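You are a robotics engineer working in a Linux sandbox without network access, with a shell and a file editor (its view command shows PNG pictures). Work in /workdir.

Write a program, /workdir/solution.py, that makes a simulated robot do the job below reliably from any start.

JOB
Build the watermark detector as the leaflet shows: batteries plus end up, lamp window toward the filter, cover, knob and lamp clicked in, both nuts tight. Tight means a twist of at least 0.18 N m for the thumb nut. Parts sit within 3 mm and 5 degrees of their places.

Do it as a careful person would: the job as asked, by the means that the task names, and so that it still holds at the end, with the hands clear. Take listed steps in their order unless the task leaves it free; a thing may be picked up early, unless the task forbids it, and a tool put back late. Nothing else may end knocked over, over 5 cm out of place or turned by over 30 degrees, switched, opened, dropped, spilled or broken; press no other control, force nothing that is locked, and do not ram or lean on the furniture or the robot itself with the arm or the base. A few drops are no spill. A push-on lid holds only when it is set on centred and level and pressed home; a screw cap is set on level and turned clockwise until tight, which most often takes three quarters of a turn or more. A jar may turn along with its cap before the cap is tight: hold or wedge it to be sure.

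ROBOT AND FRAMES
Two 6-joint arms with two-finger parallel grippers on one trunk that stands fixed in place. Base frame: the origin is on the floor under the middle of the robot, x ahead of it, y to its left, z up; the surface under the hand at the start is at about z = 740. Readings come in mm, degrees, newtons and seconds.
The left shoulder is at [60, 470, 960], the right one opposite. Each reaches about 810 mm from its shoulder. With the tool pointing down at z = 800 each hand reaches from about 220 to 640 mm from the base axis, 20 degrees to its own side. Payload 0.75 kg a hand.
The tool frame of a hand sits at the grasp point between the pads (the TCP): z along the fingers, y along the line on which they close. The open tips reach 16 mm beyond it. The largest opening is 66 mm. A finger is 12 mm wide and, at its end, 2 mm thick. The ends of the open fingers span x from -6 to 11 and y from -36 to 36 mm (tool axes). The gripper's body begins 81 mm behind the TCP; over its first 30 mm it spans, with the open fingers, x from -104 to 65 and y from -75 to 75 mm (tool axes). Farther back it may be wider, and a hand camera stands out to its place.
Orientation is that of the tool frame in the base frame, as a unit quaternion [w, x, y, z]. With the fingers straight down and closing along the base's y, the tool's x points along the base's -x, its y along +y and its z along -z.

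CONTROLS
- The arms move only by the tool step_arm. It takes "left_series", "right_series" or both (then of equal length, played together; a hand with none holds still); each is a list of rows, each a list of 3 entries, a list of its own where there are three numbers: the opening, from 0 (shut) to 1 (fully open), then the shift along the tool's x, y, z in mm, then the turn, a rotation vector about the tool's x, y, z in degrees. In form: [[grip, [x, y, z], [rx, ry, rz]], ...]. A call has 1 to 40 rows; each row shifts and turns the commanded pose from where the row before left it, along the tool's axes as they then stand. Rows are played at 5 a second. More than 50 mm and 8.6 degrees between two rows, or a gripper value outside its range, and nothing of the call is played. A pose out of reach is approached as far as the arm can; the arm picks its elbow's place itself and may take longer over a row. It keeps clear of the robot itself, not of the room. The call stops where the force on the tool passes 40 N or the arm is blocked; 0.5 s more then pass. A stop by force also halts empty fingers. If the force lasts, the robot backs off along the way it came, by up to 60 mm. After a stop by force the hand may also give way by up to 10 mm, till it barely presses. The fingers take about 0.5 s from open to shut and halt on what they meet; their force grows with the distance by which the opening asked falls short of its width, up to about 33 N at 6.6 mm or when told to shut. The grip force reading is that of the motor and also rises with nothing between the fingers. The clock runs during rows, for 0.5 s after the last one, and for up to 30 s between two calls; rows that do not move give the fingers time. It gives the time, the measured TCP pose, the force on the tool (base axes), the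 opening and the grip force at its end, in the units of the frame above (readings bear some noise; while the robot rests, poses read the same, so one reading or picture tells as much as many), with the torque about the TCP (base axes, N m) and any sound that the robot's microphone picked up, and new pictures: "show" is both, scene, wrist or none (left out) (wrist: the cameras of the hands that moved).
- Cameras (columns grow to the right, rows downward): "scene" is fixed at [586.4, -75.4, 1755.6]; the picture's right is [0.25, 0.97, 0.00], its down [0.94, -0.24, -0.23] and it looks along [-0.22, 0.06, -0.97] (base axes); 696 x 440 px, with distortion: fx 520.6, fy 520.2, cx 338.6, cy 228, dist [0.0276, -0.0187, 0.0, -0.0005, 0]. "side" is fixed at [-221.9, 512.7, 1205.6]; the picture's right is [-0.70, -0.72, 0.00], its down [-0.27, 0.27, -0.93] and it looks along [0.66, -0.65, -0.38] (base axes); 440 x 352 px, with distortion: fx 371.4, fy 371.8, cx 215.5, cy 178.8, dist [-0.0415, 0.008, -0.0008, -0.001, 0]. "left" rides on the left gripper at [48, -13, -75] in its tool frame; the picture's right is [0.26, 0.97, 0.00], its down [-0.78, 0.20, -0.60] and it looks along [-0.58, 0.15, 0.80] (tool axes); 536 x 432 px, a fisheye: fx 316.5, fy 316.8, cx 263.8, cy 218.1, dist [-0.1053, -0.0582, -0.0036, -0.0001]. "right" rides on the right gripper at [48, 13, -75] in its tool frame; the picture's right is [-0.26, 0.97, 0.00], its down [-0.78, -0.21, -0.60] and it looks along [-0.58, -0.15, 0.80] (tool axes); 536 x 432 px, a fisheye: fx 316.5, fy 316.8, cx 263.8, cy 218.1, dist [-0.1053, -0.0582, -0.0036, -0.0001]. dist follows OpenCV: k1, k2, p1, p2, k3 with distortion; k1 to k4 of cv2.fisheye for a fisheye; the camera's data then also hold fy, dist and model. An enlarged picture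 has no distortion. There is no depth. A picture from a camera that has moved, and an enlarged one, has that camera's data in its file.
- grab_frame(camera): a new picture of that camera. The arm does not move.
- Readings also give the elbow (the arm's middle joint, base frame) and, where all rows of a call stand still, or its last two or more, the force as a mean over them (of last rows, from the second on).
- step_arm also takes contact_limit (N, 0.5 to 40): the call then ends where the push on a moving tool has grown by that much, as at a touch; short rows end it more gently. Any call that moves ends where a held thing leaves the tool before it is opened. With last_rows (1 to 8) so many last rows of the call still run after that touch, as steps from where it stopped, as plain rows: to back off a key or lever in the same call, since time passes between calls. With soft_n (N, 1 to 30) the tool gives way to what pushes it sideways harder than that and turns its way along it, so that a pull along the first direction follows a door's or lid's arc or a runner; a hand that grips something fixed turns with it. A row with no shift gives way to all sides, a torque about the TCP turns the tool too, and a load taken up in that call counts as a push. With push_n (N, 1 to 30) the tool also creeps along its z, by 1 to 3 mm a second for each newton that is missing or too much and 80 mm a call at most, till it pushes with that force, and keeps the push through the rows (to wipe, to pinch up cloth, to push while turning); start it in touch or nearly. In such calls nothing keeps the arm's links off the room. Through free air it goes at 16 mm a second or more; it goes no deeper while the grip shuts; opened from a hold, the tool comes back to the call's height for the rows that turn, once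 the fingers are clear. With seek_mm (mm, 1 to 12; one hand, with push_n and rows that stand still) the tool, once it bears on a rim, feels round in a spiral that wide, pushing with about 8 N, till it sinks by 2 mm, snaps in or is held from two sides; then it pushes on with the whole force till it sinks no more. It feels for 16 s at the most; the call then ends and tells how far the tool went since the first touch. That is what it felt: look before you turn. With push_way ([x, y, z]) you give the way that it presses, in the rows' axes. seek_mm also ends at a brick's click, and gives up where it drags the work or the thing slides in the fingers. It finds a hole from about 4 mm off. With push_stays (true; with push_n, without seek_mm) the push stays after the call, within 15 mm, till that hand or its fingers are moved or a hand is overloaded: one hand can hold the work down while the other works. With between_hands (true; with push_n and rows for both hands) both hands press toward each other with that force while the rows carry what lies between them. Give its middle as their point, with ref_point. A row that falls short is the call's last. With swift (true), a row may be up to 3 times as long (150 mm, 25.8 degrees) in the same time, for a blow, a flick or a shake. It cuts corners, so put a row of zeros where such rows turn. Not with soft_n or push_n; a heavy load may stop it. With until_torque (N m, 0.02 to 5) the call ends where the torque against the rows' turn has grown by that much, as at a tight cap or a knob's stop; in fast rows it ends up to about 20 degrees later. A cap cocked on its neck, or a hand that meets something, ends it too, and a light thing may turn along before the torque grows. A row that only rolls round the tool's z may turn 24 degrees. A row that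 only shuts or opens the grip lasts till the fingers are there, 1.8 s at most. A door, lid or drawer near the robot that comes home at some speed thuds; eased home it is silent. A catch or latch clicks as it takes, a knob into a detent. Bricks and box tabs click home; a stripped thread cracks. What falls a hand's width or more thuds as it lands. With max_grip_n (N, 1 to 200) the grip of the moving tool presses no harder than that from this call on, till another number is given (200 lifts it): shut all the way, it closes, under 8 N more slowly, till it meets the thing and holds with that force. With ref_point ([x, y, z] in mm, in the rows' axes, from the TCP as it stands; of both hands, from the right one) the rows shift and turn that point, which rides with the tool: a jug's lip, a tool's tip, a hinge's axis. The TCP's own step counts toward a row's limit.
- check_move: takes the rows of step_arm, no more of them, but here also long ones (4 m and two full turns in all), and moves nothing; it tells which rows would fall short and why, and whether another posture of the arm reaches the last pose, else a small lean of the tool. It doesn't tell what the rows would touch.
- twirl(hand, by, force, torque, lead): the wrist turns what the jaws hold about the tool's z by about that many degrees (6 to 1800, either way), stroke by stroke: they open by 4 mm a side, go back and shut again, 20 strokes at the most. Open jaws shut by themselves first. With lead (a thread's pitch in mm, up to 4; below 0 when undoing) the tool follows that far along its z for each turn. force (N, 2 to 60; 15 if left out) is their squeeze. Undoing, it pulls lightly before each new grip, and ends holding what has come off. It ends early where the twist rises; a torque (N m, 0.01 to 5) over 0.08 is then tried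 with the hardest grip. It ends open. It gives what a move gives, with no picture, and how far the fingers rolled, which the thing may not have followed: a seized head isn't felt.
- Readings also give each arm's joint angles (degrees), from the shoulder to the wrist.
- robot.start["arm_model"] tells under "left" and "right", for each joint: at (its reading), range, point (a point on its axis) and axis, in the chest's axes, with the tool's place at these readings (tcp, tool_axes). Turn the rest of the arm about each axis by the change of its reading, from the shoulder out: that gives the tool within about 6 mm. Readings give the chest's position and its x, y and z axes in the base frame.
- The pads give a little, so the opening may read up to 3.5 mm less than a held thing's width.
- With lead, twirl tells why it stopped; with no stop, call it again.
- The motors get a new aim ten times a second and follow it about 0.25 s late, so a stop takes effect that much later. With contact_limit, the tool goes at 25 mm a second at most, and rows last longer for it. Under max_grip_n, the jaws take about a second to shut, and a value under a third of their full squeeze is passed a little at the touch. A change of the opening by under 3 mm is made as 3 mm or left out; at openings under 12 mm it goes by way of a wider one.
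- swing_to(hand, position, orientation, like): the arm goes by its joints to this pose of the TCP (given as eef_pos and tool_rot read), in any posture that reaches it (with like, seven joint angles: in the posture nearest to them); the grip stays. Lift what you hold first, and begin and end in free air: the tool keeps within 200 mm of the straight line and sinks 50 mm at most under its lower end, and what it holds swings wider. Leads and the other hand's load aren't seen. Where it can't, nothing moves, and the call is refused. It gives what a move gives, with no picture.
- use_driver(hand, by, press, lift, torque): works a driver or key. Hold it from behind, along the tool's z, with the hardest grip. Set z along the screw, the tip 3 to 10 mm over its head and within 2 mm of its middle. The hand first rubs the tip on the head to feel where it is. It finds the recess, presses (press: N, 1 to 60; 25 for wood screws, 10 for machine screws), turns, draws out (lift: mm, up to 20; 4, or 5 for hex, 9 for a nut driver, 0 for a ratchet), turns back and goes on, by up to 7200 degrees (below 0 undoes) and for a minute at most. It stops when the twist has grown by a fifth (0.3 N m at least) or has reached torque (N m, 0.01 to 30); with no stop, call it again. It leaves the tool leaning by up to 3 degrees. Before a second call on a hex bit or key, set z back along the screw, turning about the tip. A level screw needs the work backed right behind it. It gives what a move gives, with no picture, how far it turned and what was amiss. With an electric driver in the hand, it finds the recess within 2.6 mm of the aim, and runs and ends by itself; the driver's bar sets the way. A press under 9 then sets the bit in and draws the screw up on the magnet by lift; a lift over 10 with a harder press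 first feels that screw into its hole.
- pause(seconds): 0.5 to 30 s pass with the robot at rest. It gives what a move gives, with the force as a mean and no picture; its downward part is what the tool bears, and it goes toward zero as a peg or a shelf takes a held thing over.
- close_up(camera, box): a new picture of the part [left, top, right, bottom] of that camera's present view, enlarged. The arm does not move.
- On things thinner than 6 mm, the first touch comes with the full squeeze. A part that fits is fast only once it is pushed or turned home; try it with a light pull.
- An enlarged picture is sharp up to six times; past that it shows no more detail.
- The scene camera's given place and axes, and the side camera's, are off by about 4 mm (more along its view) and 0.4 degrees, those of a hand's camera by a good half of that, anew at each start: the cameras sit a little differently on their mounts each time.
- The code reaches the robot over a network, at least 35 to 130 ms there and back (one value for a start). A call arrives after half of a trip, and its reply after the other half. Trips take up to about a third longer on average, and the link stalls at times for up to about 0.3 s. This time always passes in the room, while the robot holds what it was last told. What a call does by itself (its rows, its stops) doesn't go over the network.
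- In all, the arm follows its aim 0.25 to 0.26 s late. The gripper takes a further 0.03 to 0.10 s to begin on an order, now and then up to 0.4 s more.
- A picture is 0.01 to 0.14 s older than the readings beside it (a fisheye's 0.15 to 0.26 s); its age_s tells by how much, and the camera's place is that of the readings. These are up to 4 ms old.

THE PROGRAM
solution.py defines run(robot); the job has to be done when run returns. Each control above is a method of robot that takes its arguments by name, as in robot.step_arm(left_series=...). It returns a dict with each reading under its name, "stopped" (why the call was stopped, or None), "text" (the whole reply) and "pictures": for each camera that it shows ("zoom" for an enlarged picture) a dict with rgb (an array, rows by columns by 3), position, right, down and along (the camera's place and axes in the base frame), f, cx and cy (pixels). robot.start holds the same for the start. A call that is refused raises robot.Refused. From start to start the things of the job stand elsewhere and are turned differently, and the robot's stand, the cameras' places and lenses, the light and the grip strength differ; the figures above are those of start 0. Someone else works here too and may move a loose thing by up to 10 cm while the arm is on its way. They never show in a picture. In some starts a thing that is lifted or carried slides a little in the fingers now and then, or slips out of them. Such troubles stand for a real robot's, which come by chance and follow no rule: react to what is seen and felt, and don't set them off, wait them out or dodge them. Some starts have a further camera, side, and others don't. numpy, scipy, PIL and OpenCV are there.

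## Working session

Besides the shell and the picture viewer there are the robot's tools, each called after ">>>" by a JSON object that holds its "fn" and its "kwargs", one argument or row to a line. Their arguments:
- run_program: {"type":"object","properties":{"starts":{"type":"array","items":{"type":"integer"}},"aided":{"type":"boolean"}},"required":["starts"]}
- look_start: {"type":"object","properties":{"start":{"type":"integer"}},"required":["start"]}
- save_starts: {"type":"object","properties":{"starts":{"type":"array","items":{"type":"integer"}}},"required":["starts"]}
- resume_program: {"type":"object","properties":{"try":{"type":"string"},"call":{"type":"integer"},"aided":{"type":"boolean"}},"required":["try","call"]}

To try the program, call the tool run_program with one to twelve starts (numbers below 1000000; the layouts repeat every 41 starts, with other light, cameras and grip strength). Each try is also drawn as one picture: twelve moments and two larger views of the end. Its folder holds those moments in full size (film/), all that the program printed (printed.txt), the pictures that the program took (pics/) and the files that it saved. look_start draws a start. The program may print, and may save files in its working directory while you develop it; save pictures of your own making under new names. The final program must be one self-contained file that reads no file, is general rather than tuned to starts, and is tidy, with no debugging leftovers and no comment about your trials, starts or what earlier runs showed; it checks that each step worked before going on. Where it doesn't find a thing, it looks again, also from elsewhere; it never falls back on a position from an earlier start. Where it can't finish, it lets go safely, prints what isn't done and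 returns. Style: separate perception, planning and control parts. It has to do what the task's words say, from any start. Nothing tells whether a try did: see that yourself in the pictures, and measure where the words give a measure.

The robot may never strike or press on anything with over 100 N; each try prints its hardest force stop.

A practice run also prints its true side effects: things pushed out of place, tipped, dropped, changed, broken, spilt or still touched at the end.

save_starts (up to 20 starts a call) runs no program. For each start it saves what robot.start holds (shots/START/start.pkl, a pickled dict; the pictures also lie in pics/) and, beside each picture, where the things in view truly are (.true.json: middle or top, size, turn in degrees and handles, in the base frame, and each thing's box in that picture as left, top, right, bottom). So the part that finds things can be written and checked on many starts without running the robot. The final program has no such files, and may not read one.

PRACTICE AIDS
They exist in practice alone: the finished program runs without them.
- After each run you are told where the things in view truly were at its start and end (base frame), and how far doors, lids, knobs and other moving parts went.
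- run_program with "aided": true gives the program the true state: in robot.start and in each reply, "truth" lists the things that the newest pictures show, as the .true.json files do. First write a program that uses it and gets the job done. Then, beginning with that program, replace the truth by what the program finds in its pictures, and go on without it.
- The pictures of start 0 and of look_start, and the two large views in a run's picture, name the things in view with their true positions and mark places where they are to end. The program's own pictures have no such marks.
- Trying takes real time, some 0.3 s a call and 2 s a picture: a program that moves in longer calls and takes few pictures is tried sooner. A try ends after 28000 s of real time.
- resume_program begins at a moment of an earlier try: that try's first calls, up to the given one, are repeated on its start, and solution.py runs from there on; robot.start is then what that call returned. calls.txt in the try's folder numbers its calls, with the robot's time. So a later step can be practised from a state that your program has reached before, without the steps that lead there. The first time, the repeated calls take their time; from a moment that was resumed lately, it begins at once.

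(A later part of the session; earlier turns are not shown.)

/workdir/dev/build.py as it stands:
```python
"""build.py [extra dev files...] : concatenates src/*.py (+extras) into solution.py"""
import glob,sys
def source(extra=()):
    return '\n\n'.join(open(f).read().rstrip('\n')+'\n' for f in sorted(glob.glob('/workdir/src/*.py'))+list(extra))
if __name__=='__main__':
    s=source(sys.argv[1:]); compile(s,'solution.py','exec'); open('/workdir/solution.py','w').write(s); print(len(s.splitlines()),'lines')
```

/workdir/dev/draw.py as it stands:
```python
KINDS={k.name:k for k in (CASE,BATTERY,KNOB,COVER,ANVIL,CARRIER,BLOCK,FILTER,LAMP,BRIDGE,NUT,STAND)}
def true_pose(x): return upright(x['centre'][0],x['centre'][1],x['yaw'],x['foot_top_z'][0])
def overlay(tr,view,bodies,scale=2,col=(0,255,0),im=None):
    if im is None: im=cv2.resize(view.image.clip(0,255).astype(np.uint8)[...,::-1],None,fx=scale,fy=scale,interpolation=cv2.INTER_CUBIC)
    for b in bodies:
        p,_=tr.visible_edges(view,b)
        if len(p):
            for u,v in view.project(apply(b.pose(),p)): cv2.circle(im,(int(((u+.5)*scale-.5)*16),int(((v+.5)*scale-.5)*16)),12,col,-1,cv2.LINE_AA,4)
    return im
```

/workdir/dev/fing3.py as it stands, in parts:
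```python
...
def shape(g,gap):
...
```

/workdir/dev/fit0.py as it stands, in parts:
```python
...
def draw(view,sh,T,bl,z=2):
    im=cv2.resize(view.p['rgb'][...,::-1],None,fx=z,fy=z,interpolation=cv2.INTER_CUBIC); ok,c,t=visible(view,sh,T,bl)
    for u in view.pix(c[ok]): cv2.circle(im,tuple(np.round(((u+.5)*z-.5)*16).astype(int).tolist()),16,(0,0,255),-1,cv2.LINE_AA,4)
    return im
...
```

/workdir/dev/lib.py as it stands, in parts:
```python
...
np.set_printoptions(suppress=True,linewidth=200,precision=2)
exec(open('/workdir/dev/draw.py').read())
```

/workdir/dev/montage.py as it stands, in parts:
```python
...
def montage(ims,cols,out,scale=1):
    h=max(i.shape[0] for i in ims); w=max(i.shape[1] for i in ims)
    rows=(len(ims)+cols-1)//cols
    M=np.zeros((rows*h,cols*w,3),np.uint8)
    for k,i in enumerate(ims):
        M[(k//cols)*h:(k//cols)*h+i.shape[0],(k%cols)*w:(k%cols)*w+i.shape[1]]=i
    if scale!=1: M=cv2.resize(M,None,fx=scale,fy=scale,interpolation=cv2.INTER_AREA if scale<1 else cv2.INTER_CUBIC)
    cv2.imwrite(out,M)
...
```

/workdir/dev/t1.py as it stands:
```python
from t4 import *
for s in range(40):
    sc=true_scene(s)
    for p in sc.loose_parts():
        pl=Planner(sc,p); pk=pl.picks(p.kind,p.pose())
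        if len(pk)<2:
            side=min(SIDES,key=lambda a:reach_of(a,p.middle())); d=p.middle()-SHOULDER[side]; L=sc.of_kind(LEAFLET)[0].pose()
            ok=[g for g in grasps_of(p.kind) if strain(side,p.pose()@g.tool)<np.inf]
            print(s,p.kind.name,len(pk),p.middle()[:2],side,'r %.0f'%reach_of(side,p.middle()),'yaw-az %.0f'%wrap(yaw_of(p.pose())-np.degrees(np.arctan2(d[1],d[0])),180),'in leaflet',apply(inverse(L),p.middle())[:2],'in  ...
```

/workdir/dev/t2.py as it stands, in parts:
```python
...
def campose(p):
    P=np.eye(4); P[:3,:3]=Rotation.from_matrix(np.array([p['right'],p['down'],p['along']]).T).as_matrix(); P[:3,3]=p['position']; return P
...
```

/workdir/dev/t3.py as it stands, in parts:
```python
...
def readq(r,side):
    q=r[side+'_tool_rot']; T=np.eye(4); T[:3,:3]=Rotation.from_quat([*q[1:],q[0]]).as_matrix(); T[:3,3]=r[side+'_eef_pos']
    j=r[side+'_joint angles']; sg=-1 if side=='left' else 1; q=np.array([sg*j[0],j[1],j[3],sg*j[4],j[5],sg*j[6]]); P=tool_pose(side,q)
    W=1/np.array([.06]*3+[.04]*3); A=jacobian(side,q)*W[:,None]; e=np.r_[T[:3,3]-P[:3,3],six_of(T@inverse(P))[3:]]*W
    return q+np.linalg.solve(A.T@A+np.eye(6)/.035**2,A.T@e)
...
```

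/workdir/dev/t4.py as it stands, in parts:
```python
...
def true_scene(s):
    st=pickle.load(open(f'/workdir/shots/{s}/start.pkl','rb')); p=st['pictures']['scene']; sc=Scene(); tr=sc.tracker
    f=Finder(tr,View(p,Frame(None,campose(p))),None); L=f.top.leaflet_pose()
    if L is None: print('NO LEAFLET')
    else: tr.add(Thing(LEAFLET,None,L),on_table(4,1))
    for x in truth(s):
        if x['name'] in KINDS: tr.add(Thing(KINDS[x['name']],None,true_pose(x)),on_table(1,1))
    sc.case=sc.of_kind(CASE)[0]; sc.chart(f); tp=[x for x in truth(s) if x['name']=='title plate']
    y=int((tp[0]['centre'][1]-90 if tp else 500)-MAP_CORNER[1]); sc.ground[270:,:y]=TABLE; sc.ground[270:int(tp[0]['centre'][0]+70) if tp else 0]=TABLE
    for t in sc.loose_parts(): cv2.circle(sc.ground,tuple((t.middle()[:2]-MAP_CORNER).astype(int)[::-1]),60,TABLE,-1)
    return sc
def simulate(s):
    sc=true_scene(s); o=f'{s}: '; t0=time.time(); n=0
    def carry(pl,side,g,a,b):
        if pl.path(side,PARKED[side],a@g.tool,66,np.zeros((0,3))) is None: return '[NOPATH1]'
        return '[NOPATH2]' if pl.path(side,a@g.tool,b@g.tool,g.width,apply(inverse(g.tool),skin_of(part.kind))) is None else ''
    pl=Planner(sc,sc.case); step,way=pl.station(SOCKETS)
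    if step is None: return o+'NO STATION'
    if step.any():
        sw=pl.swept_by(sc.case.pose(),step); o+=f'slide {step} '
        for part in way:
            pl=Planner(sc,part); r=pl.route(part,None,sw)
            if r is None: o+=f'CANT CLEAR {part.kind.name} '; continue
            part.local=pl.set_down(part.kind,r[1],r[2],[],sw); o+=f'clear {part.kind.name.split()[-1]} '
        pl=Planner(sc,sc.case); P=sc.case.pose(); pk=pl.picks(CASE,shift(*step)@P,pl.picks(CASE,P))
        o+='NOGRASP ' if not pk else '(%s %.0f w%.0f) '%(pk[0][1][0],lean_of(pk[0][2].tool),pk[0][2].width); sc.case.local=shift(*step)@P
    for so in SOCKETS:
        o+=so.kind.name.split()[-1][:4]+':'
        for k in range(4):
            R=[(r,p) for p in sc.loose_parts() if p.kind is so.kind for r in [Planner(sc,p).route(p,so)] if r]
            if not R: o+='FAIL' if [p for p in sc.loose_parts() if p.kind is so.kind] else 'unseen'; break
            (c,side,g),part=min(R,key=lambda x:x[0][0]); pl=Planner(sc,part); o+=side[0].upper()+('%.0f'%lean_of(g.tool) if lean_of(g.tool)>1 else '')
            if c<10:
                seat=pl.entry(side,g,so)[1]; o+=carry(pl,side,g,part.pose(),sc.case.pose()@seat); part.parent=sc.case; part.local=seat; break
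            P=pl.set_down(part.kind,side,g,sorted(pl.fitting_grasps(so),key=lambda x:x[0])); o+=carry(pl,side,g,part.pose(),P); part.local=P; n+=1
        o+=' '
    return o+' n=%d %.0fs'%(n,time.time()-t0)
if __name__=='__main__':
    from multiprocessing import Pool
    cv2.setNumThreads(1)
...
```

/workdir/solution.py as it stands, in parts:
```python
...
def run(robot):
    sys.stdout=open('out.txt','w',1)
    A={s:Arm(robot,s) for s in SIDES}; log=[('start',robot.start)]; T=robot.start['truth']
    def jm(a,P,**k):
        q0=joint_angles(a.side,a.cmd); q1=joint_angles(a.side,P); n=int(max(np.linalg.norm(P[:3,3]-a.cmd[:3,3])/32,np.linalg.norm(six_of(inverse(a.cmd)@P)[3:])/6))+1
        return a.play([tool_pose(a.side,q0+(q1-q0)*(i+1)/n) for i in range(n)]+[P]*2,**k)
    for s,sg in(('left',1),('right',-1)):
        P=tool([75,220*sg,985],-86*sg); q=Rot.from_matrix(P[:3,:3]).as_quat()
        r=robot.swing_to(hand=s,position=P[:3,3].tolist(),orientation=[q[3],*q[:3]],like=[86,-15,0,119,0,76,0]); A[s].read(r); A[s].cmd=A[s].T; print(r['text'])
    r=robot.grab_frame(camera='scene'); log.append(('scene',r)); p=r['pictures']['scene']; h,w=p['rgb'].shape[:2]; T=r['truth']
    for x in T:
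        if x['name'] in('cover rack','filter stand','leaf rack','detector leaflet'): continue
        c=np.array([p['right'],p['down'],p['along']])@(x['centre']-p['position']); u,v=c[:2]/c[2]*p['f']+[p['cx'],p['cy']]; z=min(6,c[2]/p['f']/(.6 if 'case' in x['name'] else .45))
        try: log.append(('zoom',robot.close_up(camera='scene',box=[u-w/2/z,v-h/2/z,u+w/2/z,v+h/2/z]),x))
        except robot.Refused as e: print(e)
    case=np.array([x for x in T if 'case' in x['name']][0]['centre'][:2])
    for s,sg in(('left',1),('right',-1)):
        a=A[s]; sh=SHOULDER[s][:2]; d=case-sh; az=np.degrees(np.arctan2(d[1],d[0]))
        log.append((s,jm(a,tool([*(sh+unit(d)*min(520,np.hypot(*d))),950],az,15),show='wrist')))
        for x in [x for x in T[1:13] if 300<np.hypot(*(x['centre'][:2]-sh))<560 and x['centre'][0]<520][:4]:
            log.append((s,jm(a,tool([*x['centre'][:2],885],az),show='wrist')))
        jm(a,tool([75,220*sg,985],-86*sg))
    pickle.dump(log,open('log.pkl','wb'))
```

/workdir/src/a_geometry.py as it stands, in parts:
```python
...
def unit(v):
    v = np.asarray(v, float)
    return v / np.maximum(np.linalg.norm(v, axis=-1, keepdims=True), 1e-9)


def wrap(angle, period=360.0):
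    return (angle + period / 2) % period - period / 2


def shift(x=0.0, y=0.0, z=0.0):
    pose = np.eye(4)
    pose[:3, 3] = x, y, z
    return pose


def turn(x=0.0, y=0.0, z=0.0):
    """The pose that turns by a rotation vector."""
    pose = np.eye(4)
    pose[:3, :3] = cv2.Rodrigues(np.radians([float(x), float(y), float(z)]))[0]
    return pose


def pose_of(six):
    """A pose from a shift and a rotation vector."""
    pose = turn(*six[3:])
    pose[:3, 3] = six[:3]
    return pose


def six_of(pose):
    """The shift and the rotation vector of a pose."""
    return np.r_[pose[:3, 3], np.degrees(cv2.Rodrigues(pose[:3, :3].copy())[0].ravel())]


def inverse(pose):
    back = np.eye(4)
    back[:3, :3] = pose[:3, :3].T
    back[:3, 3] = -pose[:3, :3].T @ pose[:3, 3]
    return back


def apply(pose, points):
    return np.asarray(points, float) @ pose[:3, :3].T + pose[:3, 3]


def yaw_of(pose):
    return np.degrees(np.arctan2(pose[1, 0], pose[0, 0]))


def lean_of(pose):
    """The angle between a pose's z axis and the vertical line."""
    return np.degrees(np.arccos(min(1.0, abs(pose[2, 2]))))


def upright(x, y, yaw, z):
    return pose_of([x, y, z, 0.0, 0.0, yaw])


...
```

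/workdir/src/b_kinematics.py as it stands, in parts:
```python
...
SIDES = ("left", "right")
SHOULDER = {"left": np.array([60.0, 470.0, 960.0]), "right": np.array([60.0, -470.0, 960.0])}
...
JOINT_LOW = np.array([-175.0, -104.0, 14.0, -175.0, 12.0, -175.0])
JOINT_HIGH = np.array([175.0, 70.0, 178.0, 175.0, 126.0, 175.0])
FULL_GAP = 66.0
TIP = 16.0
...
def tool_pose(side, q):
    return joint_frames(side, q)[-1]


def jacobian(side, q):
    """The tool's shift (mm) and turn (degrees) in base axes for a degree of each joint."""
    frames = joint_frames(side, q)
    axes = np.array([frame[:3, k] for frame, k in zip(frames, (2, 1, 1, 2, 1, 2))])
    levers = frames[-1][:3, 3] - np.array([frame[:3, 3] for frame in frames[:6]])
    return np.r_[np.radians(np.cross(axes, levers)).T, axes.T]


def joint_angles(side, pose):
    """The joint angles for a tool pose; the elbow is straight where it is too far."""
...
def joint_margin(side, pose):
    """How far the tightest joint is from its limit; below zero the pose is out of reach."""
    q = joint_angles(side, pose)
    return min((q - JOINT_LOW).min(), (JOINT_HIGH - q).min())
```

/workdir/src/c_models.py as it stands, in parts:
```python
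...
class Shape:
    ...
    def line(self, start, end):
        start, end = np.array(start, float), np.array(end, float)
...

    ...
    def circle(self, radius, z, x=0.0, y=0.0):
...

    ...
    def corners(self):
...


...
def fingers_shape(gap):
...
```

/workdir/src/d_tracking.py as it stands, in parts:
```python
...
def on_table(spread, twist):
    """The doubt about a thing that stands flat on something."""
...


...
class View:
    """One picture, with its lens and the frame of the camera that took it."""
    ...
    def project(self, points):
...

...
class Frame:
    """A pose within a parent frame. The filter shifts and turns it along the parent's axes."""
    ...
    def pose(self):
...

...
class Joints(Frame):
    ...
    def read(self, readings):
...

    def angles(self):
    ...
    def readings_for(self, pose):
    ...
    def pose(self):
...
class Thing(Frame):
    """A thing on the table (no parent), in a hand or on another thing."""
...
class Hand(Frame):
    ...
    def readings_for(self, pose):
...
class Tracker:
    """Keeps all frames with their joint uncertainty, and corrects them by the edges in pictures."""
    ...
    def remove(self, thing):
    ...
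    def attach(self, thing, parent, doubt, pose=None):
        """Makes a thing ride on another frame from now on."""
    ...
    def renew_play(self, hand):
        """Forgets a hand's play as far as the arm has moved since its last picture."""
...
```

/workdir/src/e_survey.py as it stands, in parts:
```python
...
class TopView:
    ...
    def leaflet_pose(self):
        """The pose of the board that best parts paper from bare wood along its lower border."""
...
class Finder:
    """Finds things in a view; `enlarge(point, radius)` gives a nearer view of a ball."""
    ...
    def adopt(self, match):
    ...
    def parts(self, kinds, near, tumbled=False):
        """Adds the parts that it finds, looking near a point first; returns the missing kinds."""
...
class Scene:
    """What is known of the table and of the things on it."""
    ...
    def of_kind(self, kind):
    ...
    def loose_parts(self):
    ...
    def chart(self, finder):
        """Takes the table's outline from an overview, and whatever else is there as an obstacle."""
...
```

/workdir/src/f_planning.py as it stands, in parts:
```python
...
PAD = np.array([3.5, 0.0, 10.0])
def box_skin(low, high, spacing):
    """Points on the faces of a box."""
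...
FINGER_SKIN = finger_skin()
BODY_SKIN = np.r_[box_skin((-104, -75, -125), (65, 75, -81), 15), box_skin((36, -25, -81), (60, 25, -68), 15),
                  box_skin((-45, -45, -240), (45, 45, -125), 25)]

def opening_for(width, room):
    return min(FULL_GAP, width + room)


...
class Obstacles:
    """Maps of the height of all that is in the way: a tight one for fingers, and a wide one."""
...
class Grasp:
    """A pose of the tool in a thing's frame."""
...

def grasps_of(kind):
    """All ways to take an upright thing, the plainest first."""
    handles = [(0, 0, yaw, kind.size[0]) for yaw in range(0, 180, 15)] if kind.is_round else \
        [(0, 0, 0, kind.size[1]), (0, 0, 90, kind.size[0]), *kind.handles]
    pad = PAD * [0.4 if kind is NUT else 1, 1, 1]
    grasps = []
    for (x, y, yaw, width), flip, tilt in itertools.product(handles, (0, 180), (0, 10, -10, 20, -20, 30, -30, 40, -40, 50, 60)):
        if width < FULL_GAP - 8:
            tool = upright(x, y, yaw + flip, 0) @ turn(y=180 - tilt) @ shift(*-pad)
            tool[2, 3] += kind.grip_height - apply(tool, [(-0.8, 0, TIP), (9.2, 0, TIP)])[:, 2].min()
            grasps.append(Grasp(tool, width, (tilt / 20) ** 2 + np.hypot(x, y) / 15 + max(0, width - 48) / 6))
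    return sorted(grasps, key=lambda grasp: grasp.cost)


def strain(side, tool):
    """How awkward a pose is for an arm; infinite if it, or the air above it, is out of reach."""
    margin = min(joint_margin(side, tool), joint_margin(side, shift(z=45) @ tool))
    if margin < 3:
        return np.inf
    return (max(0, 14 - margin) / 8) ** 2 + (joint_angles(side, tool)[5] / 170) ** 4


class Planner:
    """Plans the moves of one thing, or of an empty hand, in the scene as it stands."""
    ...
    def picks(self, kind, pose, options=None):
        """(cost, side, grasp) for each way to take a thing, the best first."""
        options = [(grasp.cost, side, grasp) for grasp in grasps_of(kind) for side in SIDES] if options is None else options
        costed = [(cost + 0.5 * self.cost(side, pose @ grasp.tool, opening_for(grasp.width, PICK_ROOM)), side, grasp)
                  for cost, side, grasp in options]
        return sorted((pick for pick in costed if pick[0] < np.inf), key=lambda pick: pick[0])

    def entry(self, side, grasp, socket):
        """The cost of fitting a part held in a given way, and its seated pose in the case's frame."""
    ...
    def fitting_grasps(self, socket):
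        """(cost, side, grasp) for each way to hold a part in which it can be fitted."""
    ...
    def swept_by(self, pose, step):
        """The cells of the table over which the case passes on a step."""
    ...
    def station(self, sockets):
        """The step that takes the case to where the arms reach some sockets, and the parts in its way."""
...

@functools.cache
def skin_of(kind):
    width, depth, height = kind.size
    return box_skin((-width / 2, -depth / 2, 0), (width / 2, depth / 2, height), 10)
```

```bash
cd /workdir && python3 - <<'E'
p='/workdir/src/f_planning.py'; s=open(p).read()
a=s.index('BODY_SKIN ='); b=s.index('def opening_for')
s=s[:a]+'''BODY_SKIN = np.r_[box_skin((-36, -75, -120), (36, 75, -81), 14), box_skin((-104, -30, -111), (-36, 30, -81), 14),
                  box_skin((-120, -30, -150), (-36, 30, -111), 20), box_skin((34, -30, -105), (65, 30, -66), 14),
                  box_skin((-42, -42, -235), (42, 42, -120), 25)]


'''+s[b:]
a=s.index('def grasps_of'); b=s.index('def strain')
s=s[:a]+'''@functools.cache
def grasps_of(kind, askew=False):
    """The ways to take an upright thing; askew ones meet its faces at a slant, for the sake of reach."""
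    handles = [(0, 0, yaw, kind.size[0]) for yaw in range(0, 180, 15)] if kind.is_round else \\
        [(0, 0, 0, kind.size[1]), (0, 0, 90, kind.size[0]), *kind.handles]
    tilts = (0, 10, -10, 20, -20, 30, -30, 40, -40, 50) + (35, -35, 45, -45, 55, 60) * askew
    cants = (0, 9, -9, 16, -16)[:5 if askew and kind.size[2] > 25 else 1]
    skews = (0, 9, -9, 18, -18)[:5 if askew and not kind.is_round else 1]
    pad = PAD * [0.4 if kind is NUT else 1, 1, 1]
    grasps = []
    for (x, y, yaw, width), flip, tilt, cant, skew in itertools.product(handles, (0, 180), tilts, cants, skews):
        width += 0.5 * (abs(cant) + abs(skew))
        if width < FULL_GAP - 8:
            tool = upright(x, y, yaw + flip + skew, 0) @ turn(x=cant) @ turn(y=180 - tilt) @ shift(*-pad)
            tool[2, 3] += kind.grip_height - apply(tool, [(-0.8, 0, TIP), (9.2, 0, TIP)])[:, 2].min()
            cost = (tilt / 20) ** 2 + (abs(cant) + abs(skew)) / 5 + np.hypot(x, y) / 15 + max(0, width - 48) / 6
            grasps.append(Grasp(tool, width, cost))
    return grasps


'''+s[b:]
s=s.replace('''        options = [(grasp.cost, side, grasp) for grasp in grasps_of(kind) for side in SIDES] if options is None else options
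''','''        if options is None:
            plain, askew = [[(grasp.cost, side, grasp) for grasp in grasps_of(kind, flag) for side in SIDES] for flag in (False, True)]
            picks = self.picks(kind, pose, plain)
            return picks if picks and picks[0][0] < 4 else self.picks(kind, pose, askew)
''')
open(p,'w').write(s)
p='/workdir/src/b_kinematics.py'; s=open(p).read()
s=s.replace("return min((q - JOINT_LOW).min(), (JOINT_HIGH - q).min())","return (np.minimum(q - JOINT_LOW, JOINT_HIGH - q) * [1, 2.5, 1, 1, 1, 0.5]).min()")
open(p,'w').write(s)
E
cd dev; python3 t1.py; cat > t6.py <<'E'
from t3 import *
ims=[]
for s in range(40):
    st=pickle.load(open(f'/workdir/shots/{s}/start.pkl','rb'))
    for c in ('side','scene'):
      if c in st['pictures'] and (c=='side' or s<3):
        p=st['pictures'][c]; v=View(p,Frame(None,campose(p)))
        for side in SIDES:
            T=tool_pose(side,readq(st,side)); px=v.project(apply(T,np.r_[BODY_SKIN,FINGER_SKIN[::5]+np.sign(FINGER_SKIN[::5])*[0,33,0]]))
            lo,hi=px.min(0)-8,px.max(0)+8
            if lo.min()>-10 and (hi<np.array(v.image.shape[1::-1])+10).all() and (hi-lo).max()>170:
                k=400/(hi-lo).max(); im=cv2.warpAffine((p['rgb'][...,::-1]/255)**.6*255,np.array([[k,0,-k*lo[0]],[0,k,-k*lo[1]]]),(400,400)).astype(np.uint8)
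                for u in (px-lo)*k: cv2.circle(im,tuple(u.astype(int)),0,(0,255,0),-1)
                ims.append(im)
montage(ims[:12],4,'../view/m.png')
E
python3 t6.py
```

```text
1 battery cover 1 [658. 350.] left r 610 yaw-az -71 in leaflet [-292.18  -42.35] in case [296.  41.] reachable 9 [10, 20, 30, 40, 50]
2 thumb nut 0 [561.  19.] left r 674 yaw-az -56 in leaflet [ -73.78 -178.11] in case [ -57. -131.] reachable 25 [30, 40, 50]
2 thumb nut 1 [ 659. -115.] right r 696 yaw-az -21 in leaflet [ 54.91 -73.23] in case [-148.    8.] reachable 11 [40, 50]
23 stamp carrier 0 [630. -72.] right r 695 yaw-az -57 in leaflet [ 59.59 -66.97] in case [ 182. -157.] reachable 1 [50]
23 thumb nut 0 [574.  31.] left r 676 yaw-az -0 in leaflet [ -40.34 -128.29] in case [151. -44.] reachable 22 [30, 40, 50]
39 anvil plate 0 [570.   0.] left r 694 yaw-az -37 in leaflet [-153.23  -92.31] in case [   7. -127.] reachable 0 []
```

View /workdir/view/m.png

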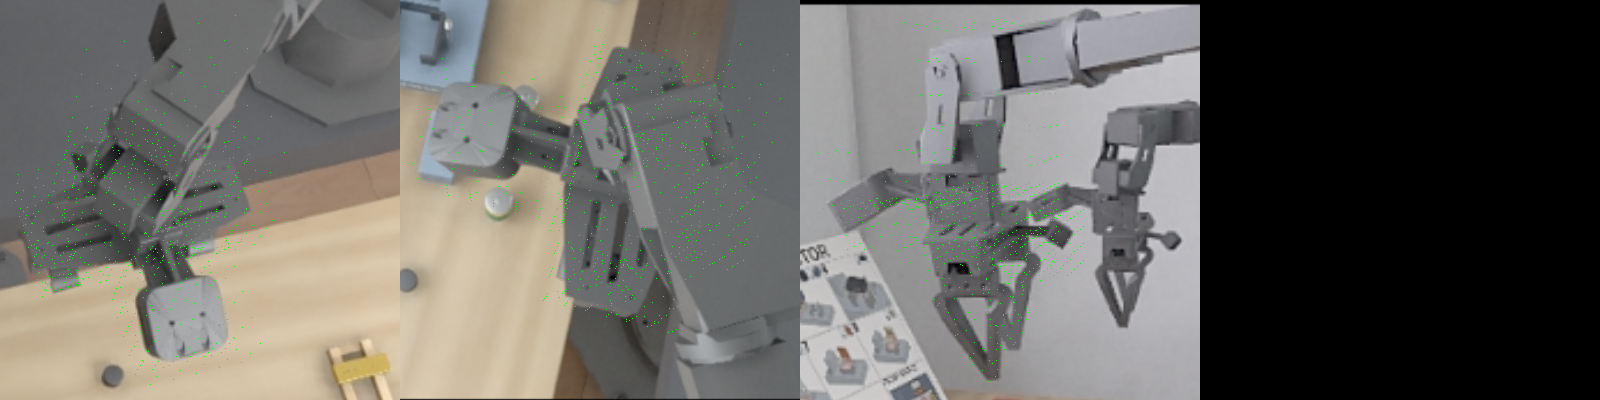

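```bash
cd /workdir && python3 - <<'E'
p='/workdir/src/f_planning.py'; s=open(p).read()
s=s.replace('''box_skin((-104, -30, -111), (-36, 30, -81), 14),
                  box_skin((-120, -30, -150), (-36, 30, -111), 20), box_skin((34, -30, -105), (65, 30, -66), 14),
                  box_skin((-42, -42, -235), (42, 42, -120), 25)]''','''box_skin((-112, -27, -150), (-36, 27, -92), 14),
                  box_skin((34, -28, -100), (65, 28, -66), 14), box_skin((-36, -36, -235), (36, 36, -120), 25)]''')
open(p,'w').write(s)
p='/workdir/dev/t4.py'; s=open(p).read()
s=s.replace("""if not R: o+='FAIL' if [p for p in sc.loose_parts() if p.kind is so.kind] else 'unseen'; break""","""if not R:
                for p in sc.loose_parts():
                    if p.kind is so.kind:
                        pl=Planner(sc,p); o+='FAIL(%d'%len(pl.picks(p.kind,p.pose()))
                        for pp in pl.placed:
                            pl.obstacles=Obstacles(sc.ground,[q for q in pl.placed if q is not pp])
                            if pl.picks(p.kind,p.pose()): o+=' '+pp[0].name
                        o+=')'
                break""")
s=s.replace("    sc.case=sc.of_kind(CASE)[0]","    if s==11: tr.things[0].local=upright(615,-24,-88,TABLE)\n    sc.case=sc.of_kind(CASE)[0]")
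open(p,'w').write(s)
E
cd dev; OMP_NUM_THREADS=1 OPENBLAS_NUM_THREADS=1 python3 t4.py > /tmp/plan.txt; grep -E "FAIL|NO|CANT" /tmp/plan.txt; grep -o "[0-9]*s$" /tmp/plan.txt | tr '\n' ' '
```

```text
23: slide [-20.  30.] (l 0 w17) batt:L batt:L knob:L cove:L plat:RL10 carr:FAIL(0 acrylic block) bloc:R20 filt:L10 lamp:L brid:R10L10 nut:RL nut:R45L  n=4 12s
37: slide [-30. -10.] (r 0 w17) batt:R batt:R20 knob:R cove:R plat:R carr:R bloc:R filt:LR lamp:L50R brid:R nut:L10R nut:FAIL(0 battery cover)  n=3 6s
4s 5s 5s 4s 4s 4s 3s 3s 6s 3s 2s 3s 3s 3s 4s 4s 3s 4s 3s 3s 3s 3s 2s 12s 2s 3s 4s 3s 3s 3s 4s 3s 3s 2s 3s 3s 3s 6s 4s 4s 
```

```bash
cd /workdir && cat >> src/e_survey.py <<'E'


class Eyes:
    """Keeps the scene up to date from the robot's cameras."""

    def __init__(self, robot, scene):
        self.robot, self.scene, self.tracker = robot, scene, scene.tracker
        picture = robot.start["pictures"]["scene"]
        pose = shift(*picture["position"])
        pose[:3, :3] = Rotation.from_matrix(np.c_[picture["right"], picture["down"], picture["along"]]).as_matrix()
        self.camera = self.tracker.add(Frame(None, pose), [8, 8, 0, 0, 0, 0.5])
        self.overview, self.enlargements = None, []

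    def enlarge(self, point, radius):
        """An enlarged view of the scene camera that holds a ball."""
        distance = apply(inverse(self.camera.pose()), point)[2]
        size = np.array(self.overview.valid.shape[::-1])
        for view in self.enlargements:
            if (abs(view.project(point)[0] - size / 2) + radius * view.focal / distance < size / 2).all():
                return view
        half = size / 2 * np.clip(max(0.5, 2 * radius / size[1]) * self.overview.focal[0] / distance, 1 / 6, 0.9)
        middle = self.overview.project(point)[0].clip(half + 1, size - half - 1)
        reply = self.robot.close_up(camera="scene", box=np.r_[middle - half, middle + half].tolist())
        self.enlargements.append(View(reply["pictures"]["zoom"], self.camera))
        return self.enlargements[-1]

    def survey(self, kinds):
        """Finds the case and the loose parts afresh, with the arms parked. Returns the missing kinds."""
        scene, tracker = self.scene, self.tracker
        self.overview = View(self.robot.grab_frame(camera="scene")["pictures"]["scene"], self.camera)
        self.enlargements = []
        for thing in scene.loose_parts() + scene.of_kind(LEAFLET):
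            tracker.remove(thing)
        finder = Finder(tracker, self.overview, self.enlarge)
        leaflet, case = finder.top.leaflet_pose(), finder.case()
        if leaflet is not None:
            tracker.add(Thing(LEAFLET, None, leaflet), on_table(5, 1))
        if case is None:
            return [CASE]
        if scene.case is None:
            scene.case = finder.adopt(case)
        elif np.linalg.norm(six_of(inverse(scene.case.pose()) @ case.pose)) > 6:
            tracker.attach(scene.case, None, on_table(4, 1), case.pose)
        missing = finder.parts(kinds, case.pose[:2, 3])
        if not scene.of_kind(STAND):
            for upright_filter in scene.of_kind(FILTER):
                tracker.add(Thing(STAND, None, shift(z=-STAND_FLOOR) @ upright_filter.pose()), on_table(8, 2))
        scene.chart(finder)
        return missing

    def look(self, hand, picture, focus=None):
        """Corrects everything in a hand's picture. Returns whether the thing in focus was seen."""
        scene, tracker, view = self.scene, self.tracker, View(picture, hand.camera)
        tracker.renew_play(hand)
        if not any(thing.parent is hand for thing in scene.things):
            tracker.align(view, hand, needed=0.7)
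        seen = {scene.case: tracker.align(view, scene.case, on_table(0.3, 0.1), 0.7) or tracker.align(view, scene.case, on_table(6, 3), 0.65)}
        for thing in scene.loose_parts() + scene.of_kind(STAND):
            if thing is not focus and np.linalg.norm(thing.middle() - hand.camera.pose()[:3, 3]) < 330:
                tracker.align(view, thing, on_table(0.3, 0.3), 0.75)
        if focus is not None and focus not in seen:
            doubts = [on_table(1, 1), on_table(7, 10)] if focus.parent is None else [[0.5] * 3 + [0.8] * 3, [3] * 3 + [7] * 3]
            seen[focus] = tracker.align(view, focus, doubts[0], 0.7) or tracker.align(view, focus, doubts[1], 0.6)
        return bool(seen.get(focus, True))
E
cat > src/g_control.py <<'E'
# ======================================================================================
# Control: one soft arm with friction in its joints
# ======================================================================================

FRICTION = np.array([0.15, 0.58, 0.5, 0.25, 0.32, 0.3])
FRICTION_BY_LOAD = np.array([0.0, 0.74, 0.0, 0.0, 0.0, 0.0])
DROOP = np.array([0.0, 0.86, 0.0, 0.0, -0.07, 0.0])
DROOP_BY_LOAD = np.array([0.0, -1.69, 0.0, 0.0, 0.0, 0.0])
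STIFFNESS = np.array([2.7, 4.0, 3.7, 1.5, 2.5, 1.0])
ROW_SHIFT, ROW_TURN = 44.0, 8.0


class Trouble(Exception):
    """A step did not go as it should."""


class Stopped(Trouble):
    """The robot ended a move early."""


def joint_readings(side, reply):
    """An arm's joint angles, made finer by its pose reading."""
    mirror = -1 if side == "left" else 1
    rough = np.delete(reply[f"{side}_joint angles"], 2) * [mirror, 1, 1, mirror, 1, mirror]
    pose, axes = tool_pose(side, rough), Rotation.from_quat(np.roll(reply[f"{side}_tool_rot"], -1))
    miss = np.r_[reply[f"{side}_eef_pos"] - pose[:3, 3], (axes * Rotation.from_matrix(pose[:3, :3].T)).as_rotvec(degrees=True)]
    weights = np.repeat([0.6, 0.9], 3)
    rates = jacobian(side, rough) * weights[:, None]
    return rough + np.linalg.solve(rates.T @ rates + np.eye(6), rates.T @ (miss * weights))


def rows_needed(first, second):
    step = six_of(inverse(first) @ second)
    return max(np.linalg.norm(step[:3]) / ROW_SHIFT, np.linalg.norm(step[3:]) / ROW_TURN)


class Arm:
    """Moves a hand to true poses. Each joint's command leads its aim by the lag that it has shown."""

    def __init__(self, robot, hand):
        self.robot, self.hand, self.side = robot, hand, hand.side
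        self.opening, self.parked = FULL_GAP, False
        self.heading, self.learned = np.zeros(6), np.zeros((3, 6))
        self.take(robot.start)
        self.command = self.readings

    def take(self, reply):
        self.reply, self.readings = reply, joint_readings(self.side, reply)
        self.gap, self.force = reply[f"{self.side}_finger_gap"], np.array(reply[f"{self.side}_ft_force"])
        self.hand.joints.read(self.readings)
        self.hand.shape = fingers_shape(self.gap)

    def lag(self, readings):
        """How far the command must lie from where the joints are to come to rest."""
        loads = -jacobian(self.side, readings)[2] / 10
        return (DROOP + DROOP_BY_LOAD * loads + self.heading * (FRICTION + FRICTION_BY_LOAD * loads)
                + self.learned[self.heading.astype(int), range(6)])

    def play(self, commands, **options):
        """Sends joint commands as rows of tool steps."""
        rows = []
        for command in commands:
            command = np.clip(command, JOINT_LOW + [1, 1, 0, 1, -5, 1], JOINT_HIGH - 0.4)
            count = 1 + int(rows_needed(tool_pose(self.side, self.command), tool_pose(self.side, command)))
            poses = [tool_pose(self.side, q) for q in np.linspace(self.command, command, count + 1)]
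            steps = [six_of(inverse(first) @ second).tolist() for first, second in zip(poses, poses[1:])]
            rows += [[self.opening / FULL_GAP, step[:3], step[3:]] for step in steps]
            self.command = command
        self.parked = False
        for first in range(0, len(rows), 40):
            self.take(self.robot.step_arm(**{f"{self.side}_series": rows[first:first + 40]}, **options))
            if self.reply["stopped"]:
                self.command, self.heading = self.readings, np.zeros(6)
                raise Stopped(self.reply["stopped"])

    def steer(self, aims, learn=True):
        """Takes the joints through a series of readings."""
        commands, anchor, turned_at = [], self.readings, self.readings
        command = self.command
        for aim in aims:
            moves = abs(aim - anchor) > 0.02
            heading = np.where(moves, np.sign(aim - anchor), self.heading)
            turned_at, self.heading = np.where(heading != self.heading, anchor, turned_at), heading
            anchor = np.where(moves, aim, anchor)
            command = np.where(moves, aim + self.lag(aim), command)
            commands.append(command)
        self.play(commands + commands[-1:])
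        if learn:
            travel = (self.readings - turned_at) * self.heading
            miss = (self.command - self.readings - self.lag(self.readings)).clip(-0.6, 0.6)
            self.learned[self.heading.astype(int), range(6)] += 0.5 * miss * (travel > 0.06)

    def move(self, poses, pace=0.8, learn=True):
        """Goes through true tool poses, gently at both ends of the way."""
        stops = [self.readings] + [self.hand.readings_for(pose) for pose in poses]
        stops = np.concatenate([np.linspace(a, b, 2 + int(abs(a - b).max() / 4)) for a, b in zip(stops, stops[1:])])
        tools = [tool_pose(self.side, q) for q in stops]
        marks = np.cumsum([0] + [rows_needed(a, b) + 1e-9 for a, b in zip(tools, tools[1:])])
        count = int(np.ceil(marks[-1] / pace + min(3.0, 8 * marks[-1])))
        speeds = np.minimum(np.minimum(np.arange(count), np.arange(count)[::-1]) + 0.6, 3)
        self.steer(np.array([np.interp(np.cumsum(speeds) / speeds.sum() * marks[-1], marks, joint) for joint in stops.T]).T, learn)

    def glide(self, pose, pace=0.3, learn=True):
        """Goes to a true tool pose along a straight line."""
        start = self.hand.pose()
        step = six_of(inverse(start) @ pose)
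        self.move([start @ pose_of(share * step) for share in np.linspace(0, 1, 2 + int(np.linalg.norm(step) / 10))[1:]], pace, learn)

    def rates_at(self, point):
        """How a point that rides on the hand shifts, and the hand turns, for a degree of each joint."""
        rates = jacobian(self.side, self.hand.joints.angles())
        rates[:3] += np.cross(np.radians(rates[3:].T), point - self.hand.pose()[:3, 3]).T
        return rates

    def miss(self, frame, goal):
        """By how much a frame on the hand would miss a goal in x, y and yaw if only the shoulder lowered it."""
        pose = frame.pose()
        arc, way = self.rates_at(pose[:3, 3])[:3, 1], goal[:3, 3] - pose[:3, 3]
        return np.r_[way[:2] - arc[:2] * way[2] / arc[2], six_of(goal @ inverse(pose))[5]]

    def trim(self, frame, goal, within, tries=8):
        """Takes out a small miss with the wrist's joints, which stick the least."""
        for _ in range(tries):
            miss = self.miss(frame, goal)
            if np.hypot(*miss[:2]) < within[0] and abs(miss[2]) < within[1]:
                return True
            rates = self.rates_at(frame.pose()[:3, 3])[[0, 1, 5], 3:]
            step = np.r_[0, 0, 0, np.linalg.solve(rates, miss).clip(-3, 3)]
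            step[3:] *= np.linalg.norm(rates * step[3:] / np.array(within)[[0, 0, 1], None], axis=0) > 0.55
            heading = np.where(step != 0, np.sign(step), self.heading)
            onward, self.heading = heading == self.heading, heading
            wanted = self.readings + step + self.lag(self.readings)
            least = self.command + 0.5 * step
            self.play([np.where((step == 0) | onward & ((wanted - least) * heading < 0), least, wanted)])
        return False

    def dip(self, depth):
        """Lowers the hand by its shoulder alone."""
        self.steer([self.readings + np.eye(6)[1] * depth / -jacobian(self.side, self.readings)[2, 1]], learn=False)

    def relax(self):
        """Takes the strain off the joints where they stand."""
        self.heading = np.zeros(6)
        self.play([self.readings + self.lag(self.readings) + self.learned[1:].mean(axis=0)])

    def set_fingers(self, opening, **options):
        self.opening = float(opening)
        self.play([self.command] * 2, **options)

    def swing(self, pose):
        """Goes to a pose of the readings by the robot's own joint move, which also resets its command."""
        mirror = -1 if self.side == "left" else 1
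        like = np.insert(joint_angles(self.side, pose) * [mirror, 1, 1, mirror, 1, mirror], 2, 0.0)
        self.take(self.robot.swing_to(hand=self.side, position=pose[:3, 3].tolist(), like=like.tolist(),
                                      orientation=np.roll(Rotation.from_matrix(pose[:3, :3]).as_quat(), 1).tolist()))
        self.command, self.heading = self.readings, np.zeros(6)

    def picture(self):
        return self.robot.grab_frame(camera=self.side)["pictures"][self.side]
E
cat > src/h_job.py <<'E'
# ======================================================================================
# The job
# ======================================================================================


class Job:
    """Builds the detector step by step."""

    def __init__(self, robot):
        self.robot, self.scene = robot, Scene()
        self.tracker, self.eyes = self.scene.tracker, Eyes(robot, self.scene)
        self.arms = {side: Arm(robot, hand) for side, hand in self.tracker.hands.items()}
        self.fitted = {}

    def look(self, arm, focus=None):
        return self.eyes.look(arm.hand, arm.picture(), focus)

    def held(self, arm):
        return next((thing for thing in self.scene.things if thing.parent is arm.hand), None)

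    def travel(self, arm, goal):
        for other in self.arms.values():
            if other is not arm:
                self.park(other)
        part = self.held(arm)
        load = apply(part.local, skin_of(part.kind)) if part else np.zeros((0, 3))
        path = Planner(self.scene, part).path(arm.side, arm.hand.pose(), goal, max(arm.gap, arm.opening), load)
        if path is None:
            raise Trouble("no free path")
        arm.move(path)

    def park(self, arm):
        if not arm.parked:
            self.travel(arm, PARKED[arm.side])
            arm.parked = True

    def calibrate(self, arm):
        """Looks at the kit in a few postures, from which the tracker learns the arm's errors."""
        toward = self.scene.case.pose()[:2, 3] - SHOULDER[arm.side][:2]
        bearing = np.degrees(np.arctan2(toward[1], toward[0]))
        for radius, height, tilt, roll in ((440, 960, 15, 0), (510, 910, 0, 50), (510, 910, 0, -50)):
            place = SHOULDER[arm.side][:2] + unit(toward) * min(radius, np.hypot(*toward))
            self.travel(arm, upright(*place, bearing + roll, height) @ turn(y=180 - tilt))
            self.look(arm, self.scene.case)

    def grip(self, arm, thing, grasp):
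        """Closes a hand on a thing."""
        over = max(12.0, thing.shape.corners()[:, 2].max() - thing.kind.grip_height + 4)
        arm.opening = opening_for(grasp.width, PICK_ROOM)
        self.travel(arm, shift(z=over + 22) @ thing.pose() @ grasp.tool)
        if not self.look(arm, thing):
            raise Trouble(f"the {thing.kind.name} is not where it was")
        arm.glide(shift(z=over) @ thing.pose() @ grasp.tool)
        arm.glide(shift(z=1) @ thing.pose() @ grasp.tool)
        self.look(arm, thing)
        goal = thing.pose() @ grasp.tool
        for _ in range(3):
            height = arm.hand.pose()[2, 3] - goal[2, 3]
            if height < -1.8:
                arm.glide(shift(z=4) @ goal)
            arm.trim(arm.hand, goal, (0.8, 1.5), 4)
            if abs(height) < 1.2:
                break
            arm.dip(max(0, arm.hand.pose()[2, 3] - goal[2, 3]))
        arm.set_fingers(0)
        if not -7 < arm.gap - grasp.width < 3:
            raise Trouble(f"the fingers missed the {thing.kind.name}")

    def pick(self, arm, part, grasp):
        self.grip(arm, part, grasp)
        self.tracker.attach(part, arm.hand, [1.0, 1.0, 0.5, 1.0, 1.0, 2.0])
        arm.glide(shift(z=30) @ arm.hand.pose())
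        if not self.look(arm, part):
            raise Trouble(f"the {part.kind.name} is not in the hand")

    def release(self, arm, part, parent, room):
        self.tracker.attach(part, parent, [1, 1, 1, 1, 1, 2])
        arm.set_fingers(opening_for(arm.gap + 2, room))
        top = apply(part.pose(), part.shape.corners())[:, 2].max()
        arm.glide(shift(z=top + TIP + 18 - arm.hand.pose()[2, 3]) @ arm.hand.pose())

    def lower(self, arm, part, goal):
        """Lowers a held part straight to a goal, till it bears on something."""
        arm.glide(goal @ inverse(part.local), 0.2, learn=False)
        for extra in (1.5, 3.0):
            if part.pose()[2, 3] > goal[2, 3] + 0.3:
                arm.glide(shift(z=-extra) @ goal @ inverse(part.local), learn=False)

    def set_down(self, arm, part, goal):
        self.travel(arm, shift(z=20) @ goal @ inverse(part.local))
        self.look(arm, part)
        self.lower(arm, part, goal)
        self.release(arm, part, None, PICK_ROOM)
        self.tracker.attach(part, None, on_table(2, 2), upright(*part.pose()[:2, 3], yaw_of(part.pose()), TABLE))
        if not self.look(arm, part):
            raise Trouble(f"the {part.kind.name} does not stand where it was put")

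    def enter(self, arm, part, socket, seat):
        """Brings a held part's foot into the mouth of its socket."""
        def mouth(height=0.0):
            return self.scene.case.pose() @ shift(z=socket.mouth - socket.seat + height) @ seat

        self.travel(arm, mouth(22) @ inverse(part.local))
        for attempt in range(5):
            self.look(arm, part)
            arm.glide(mouth(4) @ inverse(part.local))
            self.look(arm, part)
            arm.trim(part, mouth(), (0.3, 10 if part.kind.is_round else 0.35))
            arm.dip(part.pose()[2, 3] - mouth(-4)[2, 3])
            if part.pose()[2, 3] > mouth(-2.5)[2, 3]:
                arm.dip(part.pose()[2, 3] - mouth(-6)[2, 3])
            self.look(arm, part)
            if part.pose()[2, 3] < mouth(-2.5)[2, 3]:
                return
            arm.glide(mouth(14) @ inverse(part.local))
        raise Trouble(f"the {part.kind.name} does not go in")

    def slide_case(self, step):
        case = self.scene.case
        planner, goal = Planner(self.scene, case), shift(*step) @ case.pose()
        _, side, grasp = planner.picks(CASE, goal, planner.picks(CASE, case.pose()))[0]
        arm = self.arms[side]
        self.grip(arm, case, grasp)
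        start, before = arm.hand.pose(), case.pose()
        arm.glide(shift(*(step + 8 * unit(step))) @ start, 0.15, learn=False)
        arm.relax()
        self.tracker.attach(case, None, on_table(4, 3), shift(*(arm.hand.pose() - start)[:2, 3]) @ before)
        arm.set_fingers(opening_for(grasp.width, PICK_ROOM))
        arm.glide(shift(z=95) @ arm.hand.pose())
        self.look(arm, case)

    def begin(self):
        for side, arm in self.arms.items():
            arm.swing(PARKED[side])
            arm.parked = True
        self.eyes.survey([socket.kind for socket in SOCKETS])
        for arm in self.arms.values():
            self.calibrate(arm)

    def make_room(self):
        planner = Planner(self.scene, self.scene.case)
        step, in_way = planner.station(SOCKETS)
        swept = planner.swept_by(self.scene.case.pose(), step)
        for part in in_way:
            planner = Planner(self.scene, part)
            _, side, grasp = planner.route(part, None, swept)
            self.pick(self.arms[side], part, grasp)
            self.set_down(self.arms[side], part, planner.set_down(part.kind, side, Grasp(inverse(part.local), grasp.width, 0), [], swept))
        if step.any():
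            self.slide_case(step)

    def fetch(self, socket):
        while True:
            routes = [(route, part) for part in self.scene.loose_parts() if part.kind is socket.kind
                      for route in [Planner(self.scene, part).route(part, socket)] if route]
            (cost, side, grasp), part = min(routes, key=lambda option: option[0][0])
            arm = self.arms[side]
            self.pick(arm, part, grasp)
            planner, grasp = Planner(self.scene, part), Grasp(inverse(part.local), grasp.width, 0)
            if cost < 10:
                return arm, part, planner.entry(side, grasp, socket)[1]
            fitting = sorted(planner.fitting_grasps(socket), key=lambda option: option[0])
            self.set_down(arm, part, planner.set_down(part.kind, side, grasp, fitting))

    def fit(self, socket):
        arm, part, seat = self.fetch(socket)
        self.enter(arm, part, socket, seat)
        self.lower(arm, part, self.scene.case.pose() @ seat)
        self.look(arm, part)
        self.release(arm, part, self.scene.case, RELEASE_ROOM)
        self.look(arm, part)
        self.fitted[socket] = part


def run(robot):
    job = Job(robot)
    job.begin()
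    job.make_room()
    for socket in SOCKETS[:3]:
        job.fit(socket)
E
cat > dev/trace.py <<'E'
# ---- dev instrumentation ----
import sys,os,time,pickle,traceback
exec(open('/workdir/dev/draw.py').read())
np.set_printoptions(suppress=True,linewidth=220,precision=2)
cv2.setNumThreads(1)
class Tr: calls=0; t=0; truth=[]; depth=0; looks=0; job=None; t0=time.time()
def log(*a): print('%4d %5.0fs'%(Tr.calls,Tr.t),' '*Tr.depth,*a,file=Tr.out)
def short(k): return k.name.split()[-1][:5]
class Spy:
    def __init__(s,r): s._r=r; s.start=r.start; s.Refused=r.Refused
    def __getattr__(s,n):
        f=getattr(s._r,n)
        def g(**k):
            try: r=f(**k)
            except s.Refused as e: log('REFUSED',n,e); raise
            Tr.calls+=1; Tr.t=r.get('time_s',Tr.t)
            if r.get('truth') and r['pictures']: Tr.truth=r['truth']
            odd=[l for l in r['text'].split('\n') if not l.startswith(('left_','right_','time_s','chest','left joints','right joints'))]
            if odd and n not in('grab_frame','close_up'): log('TEXT',n,' / '.join(odd)[:400])
            return r
        return g
def desc(a):
    if isinstance(a,Arm): return a.side
    if isinstance(a,(Thing,Socket)): return short(a.kind)
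    if isinstance(a,Grasp): return 'w%.0f lean%.0f'%(a.width,lean_of(a.tool))
    if isinstance(a,np.ndarray) and a.shape==(4,4): return str(a[:3,3].round())
    return '' if isinstance(a,(list,np.ndarray)) and np.size(a,0)>3 else str(a)[:30]
def traced(cls,name):
    f=getattr(cls,name)
    def g(s,*a,**k):
        log(name.upper(),*[desc(x) for x in a]); Tr.depth+=1
        try: return f(s,*a,**k)
        except Trouble as e:
            if not hasattr(e,'told'): log('TROUBLE',e); e.told=1
            raise
        finally: Tr.depth-=1
    setattr(cls,name,g)
for n in list(vars(Job)):
    if not n.startswith('_') and n not in('look','held','travel','park','open_sockets','check'): traced(Job,n)
_align=Tracker.align
def align(s,view,body,*a,**k):
    r=_align(s,view,body,*a,**k); Tr.shares.setdefault(body,[]).append(round(float(r),2)); return r
Tracker.align=align; Tr.shares={}
_look=Eyes.look
def look(s,hand,picture,focus=None,**k):
    Tr.shares={}; case=s.scene.case; c0=inverse(hand.pose())@case.pose(); f0=inverse(hand.pose())@focus.pose() if focus else None
    if os.path.exists('/workdir/dev/KEEP'): save('look%04d'%Tr.calls,(s.tracker,hand,focus,picture))
    r=_look(s,hand,picture,focus,**k); o='look %s fing%s case%s d%s'%(hand.side[0],Tr.shares.get(hand,''),Tr.shares.get(case,''),(inverse(hand.pose())@case.pose()-c0)[:3,3].round(1))
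    if focus and focus is not case:
        o+=' %s%s d%s'%(short(focus.kind),Tr.shares.get(focus,''),six_of(inverse(f0)@inverse(hand.pose())@focus.pose()).round(1))
        rel=inverse(case.pose())@focus.pose()
        if focus.parent and abs(rel[:2,3]).max()<100:
            o+=' incase%s lean%.1f yaw%.1f'%(rel[:3,3].round(1),lean_of(rel),wrap(yaw_of(rel),180))
            T=[x for x in Tr.truth if x['name']==focus.kind.name]; C=[x for x in Tr.truth if x['name']==CASE.name]
            if T and C:
                x=min(T,key=lambda x:np.linalg.norm(x['centre']-focus.middle())); o+=' TRUE%s z%s t%s'%(apply(inverse(true_pose(C[0])),x['centre'])[:2].round(1),x['foot_top_z'][0]-740,x['tilt'])
    log(o)
    v=View(picture,hand.camera); im=overlay(s.tracker,v,[t for t in s.scene.things if t is not focus]+[hand],1.5)
    if focus in s.scene.things: overlay(s.tracker,v,[focus],1.5,(255,0,255),im)
    cv2.putText(im,str(Tr.calls),(5,30),0,1,(0,255,255),2); cv2.imwrite('ov/%04d.jpg'%Tr.calls,im); return r
Eyes.look=look
_play=Arm.play
def play(s,commands,**k):
    q0=s.readings; c0=s.command
    try: return _play(s,commands,**k)
    finally: pickle.dump(dict(call=Tr.calls,side=s.side,q0=q0,c0=c0,cmds=np.array(commands),q=s.readings,c=s.command,head=s.heading,lag=s.lag(s.readings),F=s.force,who=[f.name for f in traceback.extract_stack()[:-1] if f.name!='g'][-4:],gap=s.gap),Tr.moves); Tr.moves.flush()
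Arm.play=play
_trim=Arm.trim
def trim(s,frame,goal,*a,**k):
    m=s.miss(frame,goal); c=Tr.calls; r=_trim(s,frame,goal,*a,**k); log('trim',m,'->',s.miss(frame,goal),'n',Tr.calls-c,'h %.1f'%(frame.pose()[2,3]-goal[2,3])); return r
Arm.trim=trim
_dip=Arm.dip
def dip(s,d,*a,**k):
    p=s.hand.pose(); F=s.force; r=_dip(s,d,*a,**k); log('dip %.1f'%d,'moved',(s.hand.pose()-p)[:3,3],'F',F,'->',s.force); return r
Arm.dip=dip
_sf=Arm.set_fingers
def sf(s,o,**k): _sf(s,o,**k); log('fingers %.0f -> %.1f'%(o,s.gap),'F',s.force)
Arm.set_fingers=sf
def _shared(): return [v for k,v in sorted(globals().items()) if isinstance(v,Kind)]+SOCKETS+[v.shape for k,v in sorted(globals().items()) if isinstance(v,Kind)]
class Pk(pickle.Pickler):
    def persistent_id(s,o):
        if isinstance(o,Spy): return 'robot'
        if isinstance(o,View): return 'none'
        if isinstance(o,type) and globals().get(o.__name__) is o: return 'g:'+o.__name__
        if isinstance(o,Kind): return 'k:'+o.name
        if isinstance(o,Socket): return 's:%d'%SOCKETS.index(o)
        if isinstance(o,Shape):
            for k in globals().values():
                if isinstance(k,Kind) and k.shape is o: return 'h:'+k.name
class Un(pickle.Unpickler):
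    def persistent_load(s,i):
        if i=='robot': return Tr.robot
        if i=='none': return None
        if i[0]=='g': return globals()[i[2:]]
        if i[0]=='s': return SOCKETS[int(i[2:])]
        k=[k for k in globals().values() if isinstance(k,Kind) and k.name==i[2:]][0]
        return k if i[0]=='k' else k.shape
import gzip
def save(name,o):
    with gzip.open('st/'+name+'.pkl','wb',1) as f: Pk(f).dump(o)
def load(path): return Un(gzip.open(path)).load()
def checkpoint(cls,name):
    f=getattr(cls,name)
    def g(s,*a,**k): save('%04d_%s'%(Tr.calls,name),(s,a)); return f(s,*a,**k)
    setattr(cls,name,g)
for n in ('fit','enter','lower','make_room','screw','press_home'):
    if hasattr(Job,n): checkpoint(Job,n)
_run=run
def run(robot):
    Tr.out=open('out.txt','w',1); Tr.moves=open('moves.pkl','wb'); os.makedirs('ov',exist_ok=True); os.makedirs('st',exist_ok=True); Tr.robot=Spy(robot)
    try: (globals().get('experiment') or _run)(Tr.robot)
    except Exception: log(traceback.format_exc()); print('EXC',traceback.format_exc()[-300:])
    log('END real %.0f cpu %.0f'%(time.time()-Tr.t0,time.process_time()))
E
touch dev/KEEP; python3 dev/build.py dev/trace.py; df -h /workdir | tail -1
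```

```text
1798 lines
/dev/vda        252G  2.1G   80G   3% /
```

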